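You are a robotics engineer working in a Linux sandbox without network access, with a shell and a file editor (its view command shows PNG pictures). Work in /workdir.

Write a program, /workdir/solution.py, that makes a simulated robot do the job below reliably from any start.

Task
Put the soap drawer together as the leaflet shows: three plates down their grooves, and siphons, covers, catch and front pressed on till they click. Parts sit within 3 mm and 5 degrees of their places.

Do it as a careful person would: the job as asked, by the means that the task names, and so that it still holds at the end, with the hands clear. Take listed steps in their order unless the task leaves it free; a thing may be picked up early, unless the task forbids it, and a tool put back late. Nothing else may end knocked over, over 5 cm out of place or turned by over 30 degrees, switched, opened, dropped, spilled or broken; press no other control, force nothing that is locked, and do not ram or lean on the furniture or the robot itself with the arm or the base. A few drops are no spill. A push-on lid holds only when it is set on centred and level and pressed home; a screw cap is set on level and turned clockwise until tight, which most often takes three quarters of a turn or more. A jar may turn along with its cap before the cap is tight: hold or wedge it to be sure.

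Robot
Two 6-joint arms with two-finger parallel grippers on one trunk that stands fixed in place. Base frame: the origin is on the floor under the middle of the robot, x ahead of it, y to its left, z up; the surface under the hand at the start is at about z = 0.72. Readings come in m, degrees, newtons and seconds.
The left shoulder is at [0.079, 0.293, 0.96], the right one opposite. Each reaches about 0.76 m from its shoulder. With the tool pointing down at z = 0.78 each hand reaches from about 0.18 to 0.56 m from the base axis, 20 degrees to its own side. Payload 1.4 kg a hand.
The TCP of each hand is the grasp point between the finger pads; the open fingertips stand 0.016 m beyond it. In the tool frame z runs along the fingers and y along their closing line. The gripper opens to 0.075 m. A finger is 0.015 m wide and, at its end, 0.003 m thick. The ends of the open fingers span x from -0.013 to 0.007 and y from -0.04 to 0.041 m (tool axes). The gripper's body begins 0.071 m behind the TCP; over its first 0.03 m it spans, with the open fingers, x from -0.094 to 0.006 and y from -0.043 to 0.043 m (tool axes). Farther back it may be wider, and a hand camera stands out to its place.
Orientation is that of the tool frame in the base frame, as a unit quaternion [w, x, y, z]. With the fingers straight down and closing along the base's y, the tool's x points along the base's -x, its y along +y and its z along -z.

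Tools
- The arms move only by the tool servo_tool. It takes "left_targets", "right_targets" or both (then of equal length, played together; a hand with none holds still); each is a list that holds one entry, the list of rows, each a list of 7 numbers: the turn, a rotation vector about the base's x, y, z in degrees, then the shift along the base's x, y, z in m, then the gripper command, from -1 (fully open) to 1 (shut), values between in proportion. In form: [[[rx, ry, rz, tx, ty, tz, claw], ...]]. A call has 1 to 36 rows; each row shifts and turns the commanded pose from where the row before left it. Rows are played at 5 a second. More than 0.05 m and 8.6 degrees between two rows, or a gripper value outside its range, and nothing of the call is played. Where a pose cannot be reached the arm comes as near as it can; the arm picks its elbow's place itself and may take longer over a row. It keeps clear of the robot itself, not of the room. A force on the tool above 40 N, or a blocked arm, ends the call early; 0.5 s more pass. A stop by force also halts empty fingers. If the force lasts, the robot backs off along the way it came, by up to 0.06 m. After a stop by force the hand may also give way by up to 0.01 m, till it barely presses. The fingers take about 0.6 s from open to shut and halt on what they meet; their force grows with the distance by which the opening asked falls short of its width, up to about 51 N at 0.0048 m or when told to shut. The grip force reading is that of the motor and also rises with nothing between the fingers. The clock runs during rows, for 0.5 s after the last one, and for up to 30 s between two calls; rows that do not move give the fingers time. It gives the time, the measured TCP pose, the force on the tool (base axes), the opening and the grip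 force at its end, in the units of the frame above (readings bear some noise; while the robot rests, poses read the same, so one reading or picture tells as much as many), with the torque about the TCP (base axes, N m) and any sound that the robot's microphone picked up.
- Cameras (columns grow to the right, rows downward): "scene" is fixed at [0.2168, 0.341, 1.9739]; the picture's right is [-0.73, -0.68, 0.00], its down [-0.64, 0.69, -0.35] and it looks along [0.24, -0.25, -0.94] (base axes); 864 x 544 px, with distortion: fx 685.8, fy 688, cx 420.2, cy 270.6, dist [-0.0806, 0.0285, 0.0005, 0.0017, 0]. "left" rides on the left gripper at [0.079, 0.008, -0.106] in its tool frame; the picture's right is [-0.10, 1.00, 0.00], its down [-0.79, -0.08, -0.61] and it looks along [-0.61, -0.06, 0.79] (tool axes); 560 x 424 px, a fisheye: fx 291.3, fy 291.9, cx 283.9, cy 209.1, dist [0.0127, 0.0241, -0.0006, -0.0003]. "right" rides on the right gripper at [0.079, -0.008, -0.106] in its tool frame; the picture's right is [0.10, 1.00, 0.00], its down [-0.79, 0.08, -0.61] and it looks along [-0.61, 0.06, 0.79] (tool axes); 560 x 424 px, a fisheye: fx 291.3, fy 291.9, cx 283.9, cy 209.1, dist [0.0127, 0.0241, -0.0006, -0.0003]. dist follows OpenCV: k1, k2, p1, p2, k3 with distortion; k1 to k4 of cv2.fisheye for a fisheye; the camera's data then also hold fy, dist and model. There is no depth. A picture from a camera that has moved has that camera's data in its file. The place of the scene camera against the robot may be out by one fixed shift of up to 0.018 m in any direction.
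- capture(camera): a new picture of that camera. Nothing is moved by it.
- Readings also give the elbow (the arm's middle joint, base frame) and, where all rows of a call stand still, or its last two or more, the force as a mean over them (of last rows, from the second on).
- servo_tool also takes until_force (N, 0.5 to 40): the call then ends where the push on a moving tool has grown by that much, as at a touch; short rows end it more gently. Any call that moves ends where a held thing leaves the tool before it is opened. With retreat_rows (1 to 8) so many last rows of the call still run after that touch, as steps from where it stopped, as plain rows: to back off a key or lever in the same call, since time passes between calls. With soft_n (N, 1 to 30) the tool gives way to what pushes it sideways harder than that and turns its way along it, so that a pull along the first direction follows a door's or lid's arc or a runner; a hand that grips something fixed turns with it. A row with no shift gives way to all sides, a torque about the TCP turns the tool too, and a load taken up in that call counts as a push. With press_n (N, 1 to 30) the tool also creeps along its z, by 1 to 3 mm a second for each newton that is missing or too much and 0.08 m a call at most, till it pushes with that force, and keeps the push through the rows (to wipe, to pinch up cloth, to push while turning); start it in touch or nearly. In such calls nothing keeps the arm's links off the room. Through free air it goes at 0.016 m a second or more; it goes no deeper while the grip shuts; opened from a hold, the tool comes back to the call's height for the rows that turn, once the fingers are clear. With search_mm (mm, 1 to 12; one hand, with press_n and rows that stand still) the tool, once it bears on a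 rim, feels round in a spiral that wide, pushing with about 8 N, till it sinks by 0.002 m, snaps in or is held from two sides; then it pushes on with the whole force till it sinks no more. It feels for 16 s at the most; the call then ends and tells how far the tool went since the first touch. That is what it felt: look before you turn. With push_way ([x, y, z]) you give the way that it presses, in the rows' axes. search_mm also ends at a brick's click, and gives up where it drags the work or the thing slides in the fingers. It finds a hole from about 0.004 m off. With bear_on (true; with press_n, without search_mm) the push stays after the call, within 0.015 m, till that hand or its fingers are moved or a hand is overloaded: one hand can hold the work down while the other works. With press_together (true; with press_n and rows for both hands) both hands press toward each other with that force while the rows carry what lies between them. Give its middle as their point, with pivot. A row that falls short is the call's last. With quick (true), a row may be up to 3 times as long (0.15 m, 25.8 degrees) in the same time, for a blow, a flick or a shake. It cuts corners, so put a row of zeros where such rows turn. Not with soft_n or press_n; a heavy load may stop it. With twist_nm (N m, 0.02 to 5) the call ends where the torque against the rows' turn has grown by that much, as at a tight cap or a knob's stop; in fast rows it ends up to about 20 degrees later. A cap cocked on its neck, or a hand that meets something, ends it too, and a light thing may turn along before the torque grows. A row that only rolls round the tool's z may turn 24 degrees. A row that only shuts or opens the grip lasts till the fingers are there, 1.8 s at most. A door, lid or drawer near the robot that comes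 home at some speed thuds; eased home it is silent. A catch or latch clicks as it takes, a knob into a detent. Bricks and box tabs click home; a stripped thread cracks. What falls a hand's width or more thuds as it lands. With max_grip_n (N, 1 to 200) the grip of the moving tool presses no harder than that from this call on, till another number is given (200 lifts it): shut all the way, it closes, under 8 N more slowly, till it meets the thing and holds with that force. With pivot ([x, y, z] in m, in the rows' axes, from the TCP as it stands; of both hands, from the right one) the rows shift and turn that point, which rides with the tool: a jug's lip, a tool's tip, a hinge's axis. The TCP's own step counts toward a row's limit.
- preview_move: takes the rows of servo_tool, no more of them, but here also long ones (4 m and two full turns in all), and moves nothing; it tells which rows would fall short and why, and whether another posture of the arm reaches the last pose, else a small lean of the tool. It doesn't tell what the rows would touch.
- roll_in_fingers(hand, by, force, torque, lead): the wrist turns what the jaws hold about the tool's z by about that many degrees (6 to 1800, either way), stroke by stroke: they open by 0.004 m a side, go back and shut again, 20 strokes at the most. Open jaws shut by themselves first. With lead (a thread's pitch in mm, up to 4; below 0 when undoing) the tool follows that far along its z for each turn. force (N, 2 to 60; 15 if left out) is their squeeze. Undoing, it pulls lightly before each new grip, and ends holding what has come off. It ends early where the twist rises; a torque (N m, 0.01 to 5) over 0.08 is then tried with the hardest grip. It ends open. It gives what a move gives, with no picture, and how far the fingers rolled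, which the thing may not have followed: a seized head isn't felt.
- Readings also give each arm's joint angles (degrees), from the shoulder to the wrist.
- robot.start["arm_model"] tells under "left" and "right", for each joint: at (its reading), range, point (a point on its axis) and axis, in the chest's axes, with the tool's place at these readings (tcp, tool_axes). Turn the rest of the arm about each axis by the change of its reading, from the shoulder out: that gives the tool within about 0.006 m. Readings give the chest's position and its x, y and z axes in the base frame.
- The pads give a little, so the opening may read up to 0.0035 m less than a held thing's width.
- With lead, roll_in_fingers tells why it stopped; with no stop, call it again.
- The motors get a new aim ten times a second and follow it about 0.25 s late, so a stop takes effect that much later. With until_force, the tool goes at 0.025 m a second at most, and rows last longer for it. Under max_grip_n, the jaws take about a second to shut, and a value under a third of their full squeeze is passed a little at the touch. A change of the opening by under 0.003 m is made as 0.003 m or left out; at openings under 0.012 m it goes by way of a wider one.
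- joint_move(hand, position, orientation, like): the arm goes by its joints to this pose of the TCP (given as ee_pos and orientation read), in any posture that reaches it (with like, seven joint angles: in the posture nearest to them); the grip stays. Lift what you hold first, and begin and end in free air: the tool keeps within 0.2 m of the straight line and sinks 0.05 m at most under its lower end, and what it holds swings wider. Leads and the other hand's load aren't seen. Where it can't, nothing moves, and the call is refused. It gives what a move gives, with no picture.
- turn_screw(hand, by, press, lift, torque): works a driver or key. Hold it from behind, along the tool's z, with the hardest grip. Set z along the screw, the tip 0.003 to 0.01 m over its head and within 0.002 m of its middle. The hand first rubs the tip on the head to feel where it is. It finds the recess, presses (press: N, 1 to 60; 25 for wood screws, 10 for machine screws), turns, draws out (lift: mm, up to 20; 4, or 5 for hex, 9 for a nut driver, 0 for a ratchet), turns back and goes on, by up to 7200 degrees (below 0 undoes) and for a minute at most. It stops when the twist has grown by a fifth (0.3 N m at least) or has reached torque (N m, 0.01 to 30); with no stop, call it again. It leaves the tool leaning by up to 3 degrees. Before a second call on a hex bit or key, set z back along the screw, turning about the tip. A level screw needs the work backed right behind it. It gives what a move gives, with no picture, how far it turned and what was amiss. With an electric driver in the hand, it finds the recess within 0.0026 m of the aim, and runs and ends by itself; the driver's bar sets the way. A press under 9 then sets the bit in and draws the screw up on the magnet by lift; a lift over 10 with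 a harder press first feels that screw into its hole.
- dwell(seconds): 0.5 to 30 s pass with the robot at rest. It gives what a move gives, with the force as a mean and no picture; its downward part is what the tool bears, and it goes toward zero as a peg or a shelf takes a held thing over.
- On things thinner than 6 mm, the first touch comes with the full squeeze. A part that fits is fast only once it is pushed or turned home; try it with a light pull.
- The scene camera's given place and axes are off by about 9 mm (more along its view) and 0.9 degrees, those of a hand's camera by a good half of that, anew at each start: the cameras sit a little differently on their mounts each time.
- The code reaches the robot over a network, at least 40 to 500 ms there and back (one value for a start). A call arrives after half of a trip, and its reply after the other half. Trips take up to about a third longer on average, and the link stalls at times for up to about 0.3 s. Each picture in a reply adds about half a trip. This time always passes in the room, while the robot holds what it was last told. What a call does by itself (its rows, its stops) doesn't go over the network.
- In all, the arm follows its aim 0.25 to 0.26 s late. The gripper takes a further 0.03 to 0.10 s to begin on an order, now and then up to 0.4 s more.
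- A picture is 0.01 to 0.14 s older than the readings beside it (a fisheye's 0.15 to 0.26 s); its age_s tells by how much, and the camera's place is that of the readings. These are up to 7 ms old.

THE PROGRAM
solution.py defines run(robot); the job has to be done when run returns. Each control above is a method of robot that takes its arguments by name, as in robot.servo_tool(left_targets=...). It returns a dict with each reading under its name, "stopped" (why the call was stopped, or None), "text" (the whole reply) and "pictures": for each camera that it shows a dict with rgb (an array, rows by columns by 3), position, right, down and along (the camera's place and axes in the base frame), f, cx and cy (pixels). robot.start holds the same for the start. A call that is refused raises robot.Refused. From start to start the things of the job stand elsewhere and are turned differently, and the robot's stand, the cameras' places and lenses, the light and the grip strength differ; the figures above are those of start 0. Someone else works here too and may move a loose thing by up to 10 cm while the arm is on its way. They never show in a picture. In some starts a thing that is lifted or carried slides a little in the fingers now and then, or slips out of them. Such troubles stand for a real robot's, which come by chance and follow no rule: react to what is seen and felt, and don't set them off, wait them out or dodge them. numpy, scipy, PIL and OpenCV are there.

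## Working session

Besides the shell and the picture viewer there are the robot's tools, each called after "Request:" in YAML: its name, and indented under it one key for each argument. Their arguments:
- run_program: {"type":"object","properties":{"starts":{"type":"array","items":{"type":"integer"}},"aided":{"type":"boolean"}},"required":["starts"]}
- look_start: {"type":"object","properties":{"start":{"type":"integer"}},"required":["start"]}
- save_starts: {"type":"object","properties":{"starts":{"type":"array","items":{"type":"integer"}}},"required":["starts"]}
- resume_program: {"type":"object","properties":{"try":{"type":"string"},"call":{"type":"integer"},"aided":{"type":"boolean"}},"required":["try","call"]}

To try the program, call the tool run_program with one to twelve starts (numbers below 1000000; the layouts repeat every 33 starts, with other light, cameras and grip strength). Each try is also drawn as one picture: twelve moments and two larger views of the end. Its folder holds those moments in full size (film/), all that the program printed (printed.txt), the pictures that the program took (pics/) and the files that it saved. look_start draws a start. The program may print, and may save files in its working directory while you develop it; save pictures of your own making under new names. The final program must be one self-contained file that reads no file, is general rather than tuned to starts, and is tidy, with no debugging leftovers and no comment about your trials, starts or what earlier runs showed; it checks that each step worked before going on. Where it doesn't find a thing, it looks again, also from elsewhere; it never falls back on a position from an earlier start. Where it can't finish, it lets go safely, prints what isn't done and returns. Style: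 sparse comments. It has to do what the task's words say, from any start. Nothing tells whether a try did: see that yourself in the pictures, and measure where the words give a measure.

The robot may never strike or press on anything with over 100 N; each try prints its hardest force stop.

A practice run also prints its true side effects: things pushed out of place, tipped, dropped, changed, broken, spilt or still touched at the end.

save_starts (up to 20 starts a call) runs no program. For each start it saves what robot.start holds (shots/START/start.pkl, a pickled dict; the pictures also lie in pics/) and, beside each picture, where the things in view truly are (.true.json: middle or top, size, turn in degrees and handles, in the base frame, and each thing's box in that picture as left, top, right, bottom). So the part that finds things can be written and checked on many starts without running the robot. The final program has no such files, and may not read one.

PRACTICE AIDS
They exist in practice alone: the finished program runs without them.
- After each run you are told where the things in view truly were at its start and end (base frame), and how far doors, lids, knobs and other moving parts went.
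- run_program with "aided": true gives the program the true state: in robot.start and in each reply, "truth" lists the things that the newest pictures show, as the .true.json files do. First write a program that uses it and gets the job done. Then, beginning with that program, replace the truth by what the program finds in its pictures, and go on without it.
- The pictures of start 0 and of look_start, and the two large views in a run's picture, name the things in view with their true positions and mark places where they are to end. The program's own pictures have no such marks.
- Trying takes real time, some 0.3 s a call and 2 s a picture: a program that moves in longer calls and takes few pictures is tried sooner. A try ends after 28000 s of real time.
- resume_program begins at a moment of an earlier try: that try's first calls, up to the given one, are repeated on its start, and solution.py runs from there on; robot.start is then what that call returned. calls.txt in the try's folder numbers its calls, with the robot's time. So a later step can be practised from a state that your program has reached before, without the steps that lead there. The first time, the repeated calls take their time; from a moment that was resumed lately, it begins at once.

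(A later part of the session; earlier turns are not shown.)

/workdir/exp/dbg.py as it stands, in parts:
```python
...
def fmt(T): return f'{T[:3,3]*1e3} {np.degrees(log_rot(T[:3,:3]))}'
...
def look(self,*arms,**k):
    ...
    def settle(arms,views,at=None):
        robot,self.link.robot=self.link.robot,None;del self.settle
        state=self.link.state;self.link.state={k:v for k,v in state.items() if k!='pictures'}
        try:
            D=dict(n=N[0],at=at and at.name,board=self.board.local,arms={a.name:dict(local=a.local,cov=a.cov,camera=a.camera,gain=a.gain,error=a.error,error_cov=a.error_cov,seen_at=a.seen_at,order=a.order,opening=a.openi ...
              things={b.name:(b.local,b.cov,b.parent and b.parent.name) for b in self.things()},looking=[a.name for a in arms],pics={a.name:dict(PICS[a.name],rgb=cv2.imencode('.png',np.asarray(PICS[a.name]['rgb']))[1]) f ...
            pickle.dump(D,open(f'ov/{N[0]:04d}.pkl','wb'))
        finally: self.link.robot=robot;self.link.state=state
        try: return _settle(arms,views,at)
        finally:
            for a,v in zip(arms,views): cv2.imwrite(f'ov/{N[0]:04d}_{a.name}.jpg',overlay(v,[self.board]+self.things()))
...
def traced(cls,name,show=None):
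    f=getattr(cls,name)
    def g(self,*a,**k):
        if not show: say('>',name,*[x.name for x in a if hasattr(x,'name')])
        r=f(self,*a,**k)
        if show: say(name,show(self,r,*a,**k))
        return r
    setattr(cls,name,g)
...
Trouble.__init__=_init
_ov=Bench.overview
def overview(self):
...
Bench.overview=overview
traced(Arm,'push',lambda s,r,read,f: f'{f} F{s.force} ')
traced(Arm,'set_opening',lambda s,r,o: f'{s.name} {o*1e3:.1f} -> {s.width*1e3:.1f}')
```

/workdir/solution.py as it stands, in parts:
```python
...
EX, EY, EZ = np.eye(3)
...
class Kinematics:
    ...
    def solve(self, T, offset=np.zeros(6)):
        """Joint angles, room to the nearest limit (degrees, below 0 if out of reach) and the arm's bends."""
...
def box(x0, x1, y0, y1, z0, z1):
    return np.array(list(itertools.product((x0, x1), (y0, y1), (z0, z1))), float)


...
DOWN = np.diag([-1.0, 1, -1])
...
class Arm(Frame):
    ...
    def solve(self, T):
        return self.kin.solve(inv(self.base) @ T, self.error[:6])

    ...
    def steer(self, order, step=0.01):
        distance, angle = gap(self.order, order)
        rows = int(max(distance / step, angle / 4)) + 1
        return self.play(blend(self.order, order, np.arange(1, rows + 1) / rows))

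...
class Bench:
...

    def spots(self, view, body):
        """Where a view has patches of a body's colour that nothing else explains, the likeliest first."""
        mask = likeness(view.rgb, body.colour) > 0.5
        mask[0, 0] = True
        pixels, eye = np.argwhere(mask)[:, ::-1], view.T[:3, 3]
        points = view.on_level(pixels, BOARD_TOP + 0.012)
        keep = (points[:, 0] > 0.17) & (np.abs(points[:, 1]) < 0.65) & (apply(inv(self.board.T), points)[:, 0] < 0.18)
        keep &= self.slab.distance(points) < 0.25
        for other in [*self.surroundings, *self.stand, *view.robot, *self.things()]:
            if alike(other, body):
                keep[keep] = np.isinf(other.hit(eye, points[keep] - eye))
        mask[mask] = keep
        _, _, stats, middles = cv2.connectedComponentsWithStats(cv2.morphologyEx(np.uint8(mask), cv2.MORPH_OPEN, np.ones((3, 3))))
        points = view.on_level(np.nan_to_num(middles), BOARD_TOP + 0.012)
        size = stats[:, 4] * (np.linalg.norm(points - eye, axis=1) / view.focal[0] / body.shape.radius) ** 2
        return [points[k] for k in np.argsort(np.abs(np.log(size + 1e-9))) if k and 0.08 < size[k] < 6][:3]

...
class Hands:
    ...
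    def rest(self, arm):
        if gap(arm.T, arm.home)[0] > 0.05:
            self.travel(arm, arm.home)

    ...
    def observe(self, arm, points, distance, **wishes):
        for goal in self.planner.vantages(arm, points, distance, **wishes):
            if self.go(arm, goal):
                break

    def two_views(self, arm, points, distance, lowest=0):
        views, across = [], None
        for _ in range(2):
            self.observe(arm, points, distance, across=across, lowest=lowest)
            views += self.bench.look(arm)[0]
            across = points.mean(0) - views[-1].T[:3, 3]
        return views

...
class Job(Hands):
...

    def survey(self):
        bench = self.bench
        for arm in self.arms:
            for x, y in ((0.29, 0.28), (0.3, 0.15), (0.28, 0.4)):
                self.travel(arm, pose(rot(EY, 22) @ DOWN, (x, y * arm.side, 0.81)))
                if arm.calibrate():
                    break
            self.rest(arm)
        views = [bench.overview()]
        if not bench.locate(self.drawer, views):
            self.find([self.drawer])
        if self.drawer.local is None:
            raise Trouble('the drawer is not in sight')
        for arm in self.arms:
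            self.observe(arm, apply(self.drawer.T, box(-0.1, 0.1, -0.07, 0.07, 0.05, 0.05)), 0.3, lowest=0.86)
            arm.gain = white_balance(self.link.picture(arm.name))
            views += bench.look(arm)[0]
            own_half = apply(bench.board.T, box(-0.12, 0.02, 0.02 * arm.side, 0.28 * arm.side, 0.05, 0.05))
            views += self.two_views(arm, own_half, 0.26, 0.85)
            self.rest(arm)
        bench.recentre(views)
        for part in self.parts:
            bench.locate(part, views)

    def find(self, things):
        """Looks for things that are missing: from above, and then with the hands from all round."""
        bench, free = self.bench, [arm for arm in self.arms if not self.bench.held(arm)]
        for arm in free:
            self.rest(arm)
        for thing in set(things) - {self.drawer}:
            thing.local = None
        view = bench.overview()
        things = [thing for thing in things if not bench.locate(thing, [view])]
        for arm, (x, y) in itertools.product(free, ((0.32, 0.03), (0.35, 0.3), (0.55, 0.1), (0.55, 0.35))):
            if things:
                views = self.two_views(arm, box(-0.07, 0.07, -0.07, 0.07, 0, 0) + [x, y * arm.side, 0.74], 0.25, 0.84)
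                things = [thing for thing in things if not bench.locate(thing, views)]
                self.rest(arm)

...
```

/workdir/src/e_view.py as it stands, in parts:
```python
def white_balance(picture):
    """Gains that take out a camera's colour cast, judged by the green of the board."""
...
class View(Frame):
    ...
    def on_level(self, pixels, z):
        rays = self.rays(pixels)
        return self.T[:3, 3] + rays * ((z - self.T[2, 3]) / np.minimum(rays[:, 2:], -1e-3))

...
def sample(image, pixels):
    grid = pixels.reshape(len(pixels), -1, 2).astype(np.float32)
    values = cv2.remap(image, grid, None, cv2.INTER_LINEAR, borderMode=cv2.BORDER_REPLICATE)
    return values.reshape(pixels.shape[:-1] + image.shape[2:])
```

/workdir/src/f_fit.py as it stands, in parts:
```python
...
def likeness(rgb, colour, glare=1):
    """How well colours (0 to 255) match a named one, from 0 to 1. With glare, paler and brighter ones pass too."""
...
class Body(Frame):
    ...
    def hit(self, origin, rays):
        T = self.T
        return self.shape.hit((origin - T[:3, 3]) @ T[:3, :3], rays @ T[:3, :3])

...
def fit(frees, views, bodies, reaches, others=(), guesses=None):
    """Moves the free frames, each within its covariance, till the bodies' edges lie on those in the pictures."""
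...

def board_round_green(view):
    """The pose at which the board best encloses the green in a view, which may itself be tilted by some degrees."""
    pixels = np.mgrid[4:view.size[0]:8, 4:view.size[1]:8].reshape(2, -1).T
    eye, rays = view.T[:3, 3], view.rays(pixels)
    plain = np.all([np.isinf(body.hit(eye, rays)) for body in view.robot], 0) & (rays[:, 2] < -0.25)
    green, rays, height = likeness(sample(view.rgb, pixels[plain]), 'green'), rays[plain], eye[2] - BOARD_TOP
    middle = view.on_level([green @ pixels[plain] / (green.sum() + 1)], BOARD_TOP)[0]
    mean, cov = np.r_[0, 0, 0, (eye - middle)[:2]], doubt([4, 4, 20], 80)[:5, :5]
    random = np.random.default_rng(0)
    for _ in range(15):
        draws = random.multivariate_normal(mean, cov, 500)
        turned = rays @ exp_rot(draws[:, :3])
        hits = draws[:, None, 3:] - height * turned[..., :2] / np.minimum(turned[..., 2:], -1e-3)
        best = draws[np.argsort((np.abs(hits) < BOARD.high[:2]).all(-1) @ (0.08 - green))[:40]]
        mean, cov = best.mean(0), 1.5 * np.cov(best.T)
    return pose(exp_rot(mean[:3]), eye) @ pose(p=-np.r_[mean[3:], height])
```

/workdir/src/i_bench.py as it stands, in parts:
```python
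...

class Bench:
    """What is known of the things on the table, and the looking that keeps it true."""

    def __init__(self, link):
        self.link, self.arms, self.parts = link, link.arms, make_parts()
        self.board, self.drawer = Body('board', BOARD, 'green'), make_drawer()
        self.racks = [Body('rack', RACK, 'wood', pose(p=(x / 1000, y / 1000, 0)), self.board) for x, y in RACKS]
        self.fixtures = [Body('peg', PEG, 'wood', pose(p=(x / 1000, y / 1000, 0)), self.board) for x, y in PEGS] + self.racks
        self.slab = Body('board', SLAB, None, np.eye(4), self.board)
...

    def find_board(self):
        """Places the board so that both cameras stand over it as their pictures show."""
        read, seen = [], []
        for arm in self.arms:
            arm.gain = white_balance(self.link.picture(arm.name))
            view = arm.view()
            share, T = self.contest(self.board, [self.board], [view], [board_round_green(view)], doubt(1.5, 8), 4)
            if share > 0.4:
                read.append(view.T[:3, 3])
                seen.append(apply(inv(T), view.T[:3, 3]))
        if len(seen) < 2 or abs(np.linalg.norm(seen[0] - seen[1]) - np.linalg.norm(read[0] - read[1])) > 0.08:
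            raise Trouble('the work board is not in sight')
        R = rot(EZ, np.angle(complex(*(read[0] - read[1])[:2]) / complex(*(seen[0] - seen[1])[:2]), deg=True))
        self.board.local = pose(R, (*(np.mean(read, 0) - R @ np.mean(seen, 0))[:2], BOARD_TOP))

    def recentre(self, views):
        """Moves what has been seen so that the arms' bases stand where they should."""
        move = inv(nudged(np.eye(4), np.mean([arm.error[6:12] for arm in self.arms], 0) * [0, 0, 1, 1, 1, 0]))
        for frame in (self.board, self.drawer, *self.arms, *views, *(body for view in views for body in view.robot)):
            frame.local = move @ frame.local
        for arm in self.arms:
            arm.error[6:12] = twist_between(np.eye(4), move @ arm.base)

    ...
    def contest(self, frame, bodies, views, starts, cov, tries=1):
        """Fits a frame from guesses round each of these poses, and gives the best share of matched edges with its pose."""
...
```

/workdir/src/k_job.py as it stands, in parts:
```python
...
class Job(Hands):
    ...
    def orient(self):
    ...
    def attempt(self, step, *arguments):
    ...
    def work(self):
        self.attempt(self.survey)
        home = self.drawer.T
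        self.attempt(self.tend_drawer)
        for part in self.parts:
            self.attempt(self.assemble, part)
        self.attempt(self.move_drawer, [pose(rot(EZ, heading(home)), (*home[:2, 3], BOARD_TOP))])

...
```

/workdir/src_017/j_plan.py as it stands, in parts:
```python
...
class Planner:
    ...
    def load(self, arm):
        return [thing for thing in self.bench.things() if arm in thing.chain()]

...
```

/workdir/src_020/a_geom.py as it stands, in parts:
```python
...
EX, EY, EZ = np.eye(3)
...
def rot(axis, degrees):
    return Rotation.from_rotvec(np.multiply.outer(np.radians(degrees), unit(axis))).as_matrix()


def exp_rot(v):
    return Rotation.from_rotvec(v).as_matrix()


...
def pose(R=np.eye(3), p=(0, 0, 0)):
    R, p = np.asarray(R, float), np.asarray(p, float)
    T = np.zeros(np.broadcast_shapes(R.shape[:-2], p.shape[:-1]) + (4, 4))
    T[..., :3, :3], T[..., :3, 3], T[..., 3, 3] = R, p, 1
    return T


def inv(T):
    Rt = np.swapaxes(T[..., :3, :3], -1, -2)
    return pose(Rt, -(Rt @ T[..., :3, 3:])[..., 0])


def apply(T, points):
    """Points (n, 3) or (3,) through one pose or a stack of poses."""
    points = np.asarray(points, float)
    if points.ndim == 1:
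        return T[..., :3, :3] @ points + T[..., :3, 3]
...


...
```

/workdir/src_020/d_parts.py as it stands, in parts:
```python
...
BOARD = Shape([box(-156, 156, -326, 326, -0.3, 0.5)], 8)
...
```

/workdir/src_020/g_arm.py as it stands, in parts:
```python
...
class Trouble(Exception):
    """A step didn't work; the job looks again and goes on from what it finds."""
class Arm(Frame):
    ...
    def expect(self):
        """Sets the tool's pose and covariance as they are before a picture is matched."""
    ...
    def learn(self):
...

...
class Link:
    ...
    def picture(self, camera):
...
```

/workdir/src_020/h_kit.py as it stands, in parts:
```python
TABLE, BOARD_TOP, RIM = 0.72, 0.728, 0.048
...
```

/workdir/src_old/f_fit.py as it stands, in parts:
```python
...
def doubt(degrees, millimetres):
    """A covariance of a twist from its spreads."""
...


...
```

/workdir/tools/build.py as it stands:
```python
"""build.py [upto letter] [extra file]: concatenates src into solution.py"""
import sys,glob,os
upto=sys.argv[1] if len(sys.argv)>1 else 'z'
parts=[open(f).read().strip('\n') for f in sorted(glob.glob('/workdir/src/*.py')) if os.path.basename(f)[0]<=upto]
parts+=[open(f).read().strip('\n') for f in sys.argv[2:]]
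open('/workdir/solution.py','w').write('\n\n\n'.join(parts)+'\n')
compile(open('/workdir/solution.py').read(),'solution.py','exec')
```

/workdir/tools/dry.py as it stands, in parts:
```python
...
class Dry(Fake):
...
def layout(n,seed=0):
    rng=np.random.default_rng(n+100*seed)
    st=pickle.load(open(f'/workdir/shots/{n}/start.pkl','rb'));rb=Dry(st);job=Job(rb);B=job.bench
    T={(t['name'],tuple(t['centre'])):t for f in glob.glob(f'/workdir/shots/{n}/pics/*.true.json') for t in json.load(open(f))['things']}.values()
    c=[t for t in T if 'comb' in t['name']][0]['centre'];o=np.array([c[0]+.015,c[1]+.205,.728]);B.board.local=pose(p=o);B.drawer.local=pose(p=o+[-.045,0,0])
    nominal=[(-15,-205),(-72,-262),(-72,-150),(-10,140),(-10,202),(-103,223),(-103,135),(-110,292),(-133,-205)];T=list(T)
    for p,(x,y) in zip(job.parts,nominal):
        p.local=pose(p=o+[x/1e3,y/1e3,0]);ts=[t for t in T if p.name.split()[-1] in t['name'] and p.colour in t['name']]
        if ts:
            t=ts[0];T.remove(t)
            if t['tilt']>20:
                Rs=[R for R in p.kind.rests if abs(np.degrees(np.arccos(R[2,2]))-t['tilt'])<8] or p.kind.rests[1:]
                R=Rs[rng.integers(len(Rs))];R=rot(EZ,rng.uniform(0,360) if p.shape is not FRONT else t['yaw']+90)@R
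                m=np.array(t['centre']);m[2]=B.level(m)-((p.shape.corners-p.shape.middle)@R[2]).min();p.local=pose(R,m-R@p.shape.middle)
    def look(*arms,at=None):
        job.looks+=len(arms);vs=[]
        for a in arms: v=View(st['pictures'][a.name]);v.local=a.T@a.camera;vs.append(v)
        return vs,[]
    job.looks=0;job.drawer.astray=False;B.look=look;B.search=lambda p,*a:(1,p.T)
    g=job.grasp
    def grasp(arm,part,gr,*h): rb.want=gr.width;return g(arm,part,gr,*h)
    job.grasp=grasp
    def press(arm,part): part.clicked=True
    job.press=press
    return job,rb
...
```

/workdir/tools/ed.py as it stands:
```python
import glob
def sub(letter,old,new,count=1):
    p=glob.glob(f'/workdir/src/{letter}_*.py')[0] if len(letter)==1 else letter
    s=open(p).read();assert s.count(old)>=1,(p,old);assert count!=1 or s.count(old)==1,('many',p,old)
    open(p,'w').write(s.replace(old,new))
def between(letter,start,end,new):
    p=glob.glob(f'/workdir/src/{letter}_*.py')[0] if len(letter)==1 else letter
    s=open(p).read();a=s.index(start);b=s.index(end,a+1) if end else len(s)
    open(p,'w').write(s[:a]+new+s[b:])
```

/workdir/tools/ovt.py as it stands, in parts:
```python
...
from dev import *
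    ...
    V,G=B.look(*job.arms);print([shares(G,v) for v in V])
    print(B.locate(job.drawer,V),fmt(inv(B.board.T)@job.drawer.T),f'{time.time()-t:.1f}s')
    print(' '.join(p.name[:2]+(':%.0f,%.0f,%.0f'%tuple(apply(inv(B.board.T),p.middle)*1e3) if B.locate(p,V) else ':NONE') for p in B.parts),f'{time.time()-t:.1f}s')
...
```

View /workdir/tmp/a.png

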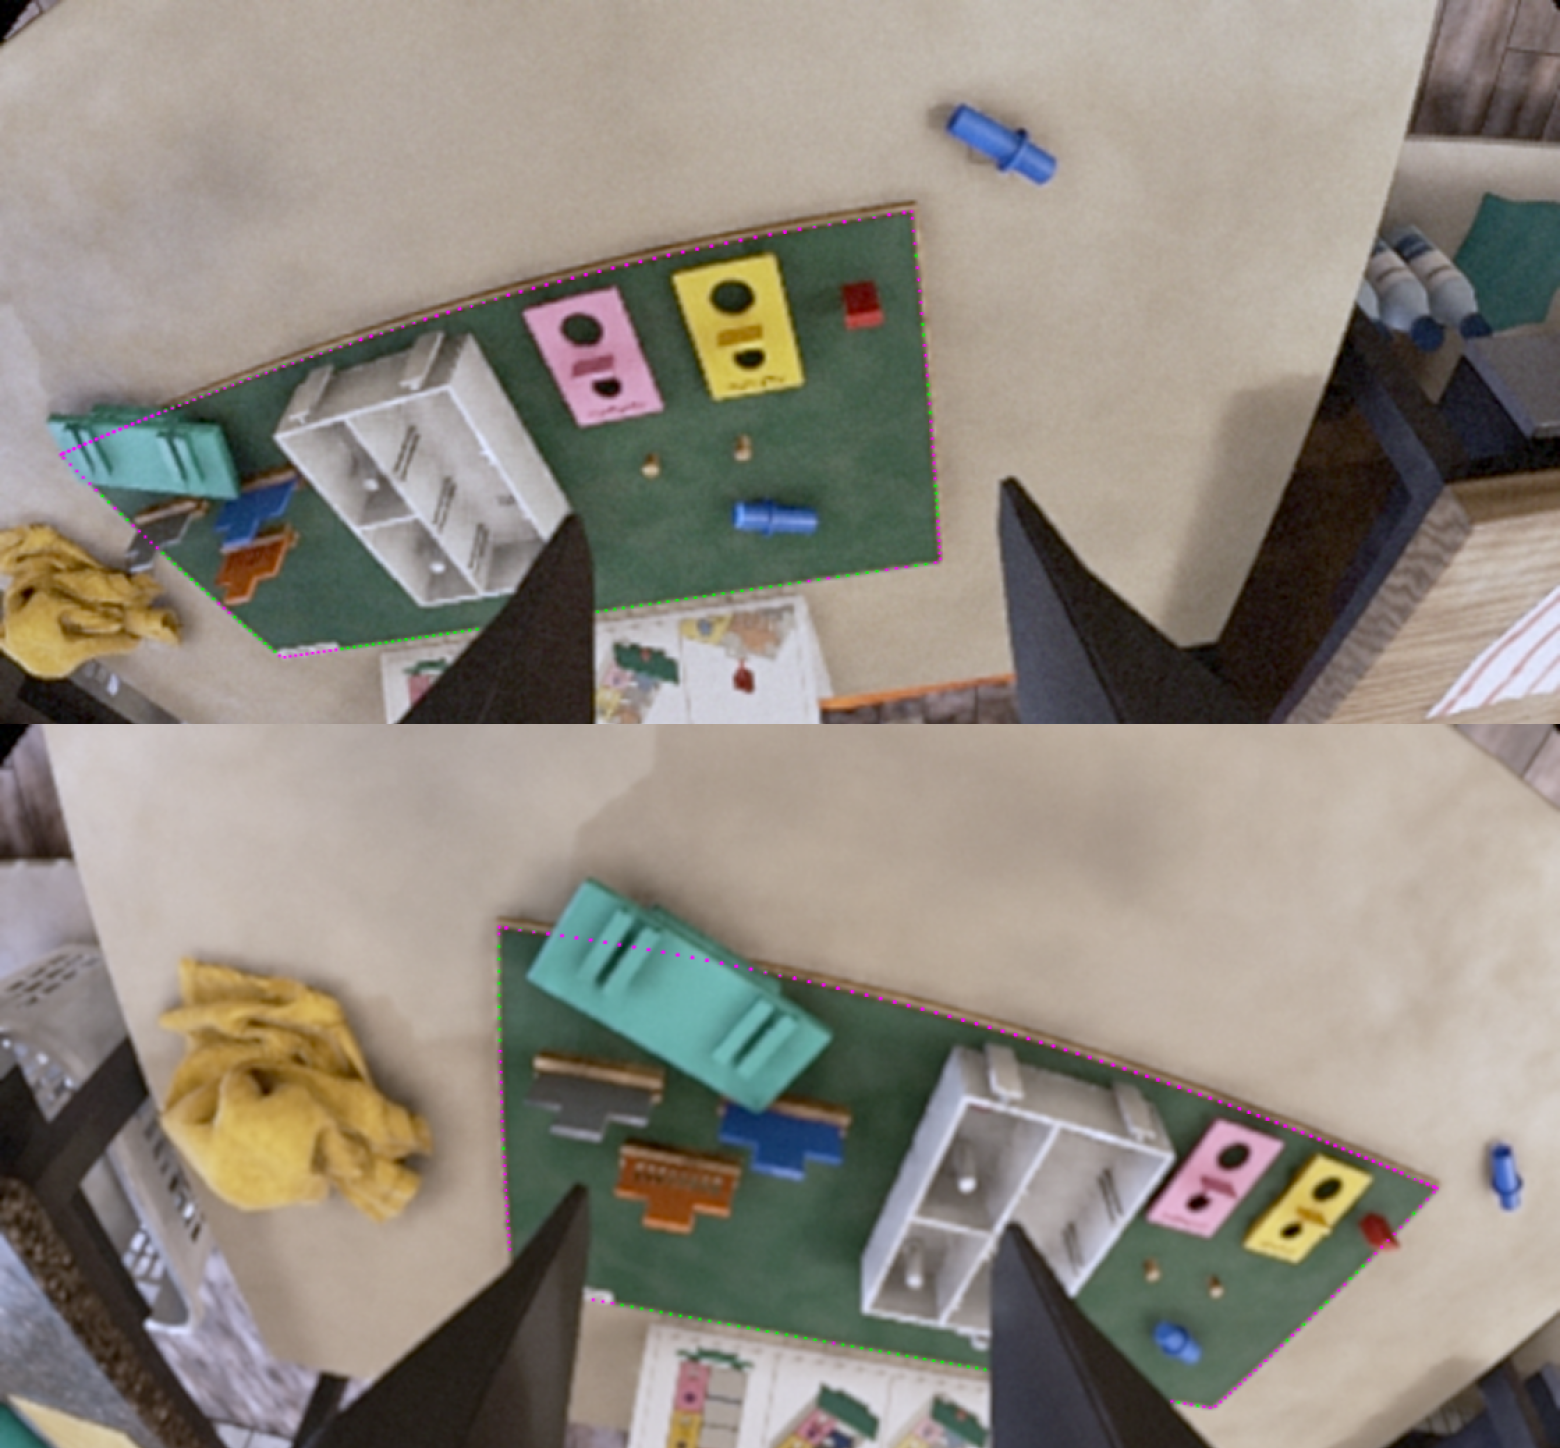

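```bash
cd /workdir/tools && PYTHONPATH=. python3 - <<'E'
from ed import *
between('f', "\n\ndef board_round_green(view):", None, "")
sub('i', "class Bench:", '''def board_round_green(view):
    """The pose at which the board encloses the green in a view, which may itself be tilted by some degrees."""
    pixels = np.mgrid[4:view.size[0]:8, 4:view.size[1]:8].reshape(2, -1).T
    eye, rays = view.T[:3, 3], view.rays(pixels)
    plain = np.all([np.isinf(body.hit(eye, rays)) for body in view.robot], 0) & (rays[:, 2] < -0.3)
    green, rays, height = likeness(sample(view.rgb, pixels[plain]), 'green'), rays[plain], eye[2] - BOARD_TOP
    middle = view.on_level([green @ pixels[plain] / (green.sum() + 1)], BOARD_TOP)[0]
    mean, cov = np.r_[0, 0, 0, (eye - middle)[:2]], doubt([4, 4, 20], 80)[:5, :5]
    random = np.random.default_rng(0)
    for _ in range(15):
        draws = random.multivariate_normal(mean, cov, 500)
        turned = rays @ exp_rot(draws[:, :3])
        hits = draws[:, None, 3:] - height * turned[..., :2] / np.minimum(turned[..., 2:], -1e-3)
        inside = (np.abs(hits) < BOARD.high[:2]).all(-1)
        best = np.argsort(inside @ (0.08 - green))[:40]
        mean, cov = draws[best].mean(0), 1.5 * np.cov(draws[best].T)
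    enclosed = green[inside[best[0]]]
    if enclosed.sum() < max(0.8 * green.sum(), 0.25 * len(enclosed), 50) or np.hypot(*mean[:2]) > np.radians(12):
        raise Trouble('the work board is not in sight')
    return pose(exp_rot(mean[:3]), eye) @ pose(p=-np.r_[mean[3:], height])


class Bench:''')
between('i', "    def find_board(self):", "    def recentre(", '''    def find_board(self):
        """Places the board so that both cameras stand over it as their pictures show."""
        for arm in self.arms:
            arm.gain = white_balance(self.link.picture(arm.name))
        views = [arm.view() for arm in self.arms]
        boards = [self.contest(self.board, [self.board], [view], [board_round_green(view)], doubt(1.5, 8))[1] for view in views]
        read = np.array([view.T[:3, 3] for view in views])
        seen = np.array([apply(inv(T), eye) for T, eye in zip(boards, read)])
        R = rot(EZ, np.angle(complex(*(read[0] - read[1])[:2]) / complex(*(seen[0] - seen[1])[:2]), deg=True))
        origins = read - seen @ R.T
        if np.linalg.norm(origins[0] - origins[1]) > 0.1:
            raise Trouble('the hands see the work board in different places')
        self.board.local = pose(R, (*origins.mean(0)[:2], BOARD_TOP))
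        for arm, view, T in zip(self.arms, views, boards):
            arm.expect()
            fit([arm], [view], [self.board, *self.fixtures], [5, 3, 2], guesses={arm: self.board.T @ inv(T) @ arm.T})
            arm.learn()

''')
sub('k', '''        self.attempt(self.survey)
''','''        self.attempt(self.orient)
        self.attempt(self.survey)
''')
E
tail -5 ../src/f_fit.py; sed -i "s/^    print(B.locate(job.drawer,V)/    [(B.locate(job.drawer,[v]),setattr(job.drawer,'local',None)) for v in V]\n&/" ovt.py; OMP_NUM_THREADS=1 python3 ovt.py '025_*'
```

```text
            like = cv2.GaussianBlur(likeness(view.rgb, body.colour), (0, 0), 2)
            for side in (-1, 1):
                rays = view.rays(pixels + 3 * side * normal) @ view.T[:3, :3]
                score -= side * sample(like, view.lens(rays @ turns)).sum(1)
    return view.T @ pose(turns[score.argmax()])
113 board:0.82 board:0.76 [578.  49. 728.] [ 0.   0.  -0.2] 1.6s
['boar:0.78/221 peg:0.83/47 peg:0.87/47 rack:0.42/117 rack:0.30/117 rack:0.51/117', 'boar:0.78/220 peg:0.73/48 peg:0.45/47 rack:0.44/117 rack:0.37/115 rack:0.78/114']
drawer:0.91 drawer:0.93 drawer:0.92 True [-43.5   0.1  -0.4] [ 0.  -0.2 -0. ] 4.2s
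or:-14,-205,32 gr:-72,-262,31 bl:-72,-150,31 ba:66,153,13 fr:-121,360,7 ye:-101,223,12 pi:-101,135,13 re:-112,280,8 te:-151,-202,11 7.9s
132 board:0.53 board:0.59 [582.   50.4 728. ] [0. 0. 0.] 1.6s
['boar:0.52/220 peg:0.79/48 peg:0.81/47 rack:0.42/117 rack:0.43/117 rack:0.44/117', 'boar:0.56/231 peg:0.48/48 peg:0.70/47 rack:0.42/117 rack:0.55/114 rack:0.84/114']
drawer:0.79 drawer:0.89 drawer:0.82 True [-44.1   0.    0.2] [ 0.2 -0.5  0.1] 4.1s
or:-14,-205,33 gr:-72,-262,32 bl:-72,-150,32 ba:63,101,20 fr:-59,313,11 ye:-102,223,13 pi:-103,135,14 re:-108,312,8 te:-130,-185,11 7.9s
204 board:0.71 board:0.87 [577.8  49.2 728. ] [ 0.   0.  -0.5] 1.6s
['boar:0.70/218 peg:0.77/47 peg:0.91/47 rack:0.41/117 rack:0.56/117 rack:0.44/117', 'boar:0.86/228 peg:0.71/48 peg:0.66/47 rack:0.44/117 rack:0.58/115 rack:0.85/114']
drawer:0.83 drawer:0.97 drawer:0.89 True [-43.9   0.   -0.2] [ 0.2 -0.1 -0. ] 4.1s
or:-14,-205,32 gr:-72,-262,32 bl:-72,-150,32 ba:53,202,12 fr:-48,403,3 ye:-102,223,12 pi:-102,135,13 re:-109,292,16 te:-134,-205,34 7.8s
206 board:0.67 board:0.53 [583.6  48.3 728. ] [ 0.   0.  -0.9] 1.6s
['boar:0.61/230 peg:0.83/48 peg:0.81/47 rack:0.44/117 rack:0.56/117 rack:0.33/117', 'boar:0.52/228 peg:0.88/48 peg:0.89/47 rack:0.39/117 rack:0.70/114 rack:0.80/114']
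drawer:0.88 drawer:0.93 drawer:0.91 True [-43.8   0.1  -0.3] [ 0.1 -0.2 -0.1] 4.2s
or:-14,-205,32 gr:-72,-262,32 bl:-72,-150,31 ba:59,201,12 fr:-146,367,4 ye:-101,223,12 pi:-101,135,13 re:-99,297,7 te:-134,-205,34 7.8s
211 board:0.75 board:0.86 [630.3 -50.  728. ] [ 0.   0.  -0.4] 1.6s
['boar:0.75/228 peg:0.85/48 peg:0.81/47 rack:0.35/117 rack:0.41/116 rack:0.28/116', 'boar:0.82/208 peg:0.81/47 peg:0.77/47 rack:0.12/114 rack:0.25/114 rack:0.77/112']
drawer:0.79 drawer:0.96 drawer:0.89 True [-43.8  -0.2  -0.1] [-0.  -0.1  0. ] 4.1s
or:-14,-205,32 gr:-72,-261,32 bl:-72,-150,31 ba:-115,370,4 fr:76,129,12 ye:-101,223,13 pi:-102,135,14 re:-110,291,17 te:-134,-205,34 7.8s
222 board:0.52 board:0.31 [631.6 -51.1 728. ] [ 0.   0.  -0.5] 1.5s
['boar:0.53/231 peg:0.79/48 peg:0.72/47 rack:0.15/117 rack:0.61/116 rack:0.28/116', 'boar:0.29/208 peg:0.85/47 peg:0.74/47 rack:0.16/114 rack:0.76/114 rack:0.63/112']
drawer:0.91 drawer:0.93 drawer:0.92 True [-43.9  -0.1  -0.1] [-0.1 -0.2 -0.1] 4.0s
or:-14,-205,32 gr:-72,-261,32 bl:-72,-150,31 ba:60,210,12 fr:-190,375,4 ye:-101,223,12 pi:-102,135,13 re:-109,292,16 te:-133,-221,9 7.6s
```

```bash
cd /workdir/tools && PYTHONPATH=. python3 - <<'E'
from ed import *
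between('i', "    def recentre(", "    def spots(", "")
between('k', "    def survey(self):", "    def find(", '''    def survey(self):
        """Finds everything, and lets each arm learn its errors in a few postures."""
        self.find([self.drawer, *self.parts])
        if self.drawer.local is None:
            raise Trouble('the drawer is not in sight')
        for arm in self.arms:
            self.observe(arm, apply(self.drawer.T, box(-0.1, 0.1, -0.07, 0.07, 0.05, 0.05)), 0.3, lowest=0.86)
            self.bench.look(arm)
            own_half = apply(self.bench.board.T, box(-0.12, 0.02, 0.02 * arm.side, 0.28 * arm.side, 0.05, 0.05))
            self.two_views(arm, own_half, 0.26, 0.85)
            self.rest(arm)

''')
sub('/workdir/exp/dbg.py', "scene=self.scene.local,", "")
between('/workdir/exp/dbg.py', "_ov=Bench.overview", "traced(Arm,'push'", "traced(Bench,'find_board',lambda s,r: fmt(s.board.T)+str([a.gain*100 for a in s.arms]))\ntraced(Arm,'calibrate',lambda s,r: f'{s.name} {r}')\n")
E
cat > smoke.py <<'E'
"""runs orient and find of the built solution.py on recorded pictures"""
from dry import *
import importlib.util
sp=importlib.util.spec_from_file_location('sol','/workdir/solution.py');os.chdir('/workdir/tmp');sol=importlib.util.module_from_spec(sp);sp.loader.exec_module(sol)
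r,n='025_start222',222
class Replay(Dry):
    P={c:sorted(glob.glob(f'/workdir/runs/{r}/pics/*_{c}.png'))[1:] for c in ('left','right')}
    def capture(s,camera): s.calls+=1;P=s.P[camera];return dict(pictures={camera:picture(P.pop(0) if len(P)>1 else P[0])},text='',stopped=None)
rb=Replay(pickle.load(open(f'/workdir/shots/{n}/start.pkl','rb')));job=sol.Job(rb)
ov=job.overlook
def overlook(arms):
    ov(arms);print([round(a.solve(a.T)[1]) for a in arms],end=' ')
    for a in arms: a.steer(pose(rot(EZ,-5*a.side)@rot(EY,-13)@DOWN,(0.36,0.22*a.side,1.025)))
job.overlook=overlook
job.orient();job.find([job.drawer,*job.parts])
print(rb.calls,[(p.name[:6],p.local is not None and (p.middle*1e3).round().astype(int).tolist()) for p in [job.drawer]+job.parts])
job.find=lambda t:None;job.bench.look=lambda *arms:([a.view() for a in arms],[]);job.survey();print('survey ok',rb.calls)
E
cd /workdir && python3 tools/build.py z exp/dbg.py && cd tools && OMP_NUM_THREADS=1 python3 smoke.py && OMP_NUM_THREADS=1 python3 dry.py 31 && cat > starts.py <<'E'
"""the first moves from every saved start pose"""
from dry import *
for f in sorted(glob.glob('/workdir/shots/*/start.pkl')):
    rb=Dry(pickle.load(open(f,'rb')));job=Job(rb)
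    for a in job.arms: a.calibrate=lambda:True
    job.bench.find_board=lambda:None
    try: job.orient();print(rb.calls,end=' ',flush=True)
    except Trouble as e: print(f,e)
E
OMP_NUM_THREADS=1 python3 starts.py
```

```text
[11, 13] [10, 13] 32 [('drawer', [594, -49, 753]), ('orange', [616, -254, 760]), ('grey d', [558, -310, 760]), ('blue l', [558, -199, 759]), ('back s', [692, 160, 740]), ('front ', [443, 327, 732]), ('yellow', [531, 174, 740]), ('pink c', [531, 87, 741]), ('red ca', [524, 243, 745]), ('teal f', [497, -270, 737])]
survey ok 46
31 dra:r58/23 com:r28/23 r28/23 div:r28/8 r28/8 gat:r28/8 r28/8 sip:r17/38 l17/56 l17/15 sip:l17/20 l17/68 cov:l5/8 l5/8 cov:l5/8 l5/8 cat:l15/0 l15/0 fro:r68/17 l10/61 l10/8 dra:r58/23 | 1803 rows 202 calls 181 pics 22s
5 5 5 5 5 5 5 5 5 5 5 5 5 5 5 5 5 5 5 5 5 5 5 5 5 5 5 5 5 5 5 5 5 5 5 5 5 5 5 5 5 5 5 5 5 5 5 5 5 5 5 5 5 5 5 5 5 5 5 5 5 5 5 5 5 5 5 5 5 5 5 5 5 5 5 5 5 5 5 5 5 5 5 5 5 5 5 5 5 5 5 5 5 5 5 5 5 5 5 5 5 5 5 5 5 5 5 5 5 5 5 5 5 
```

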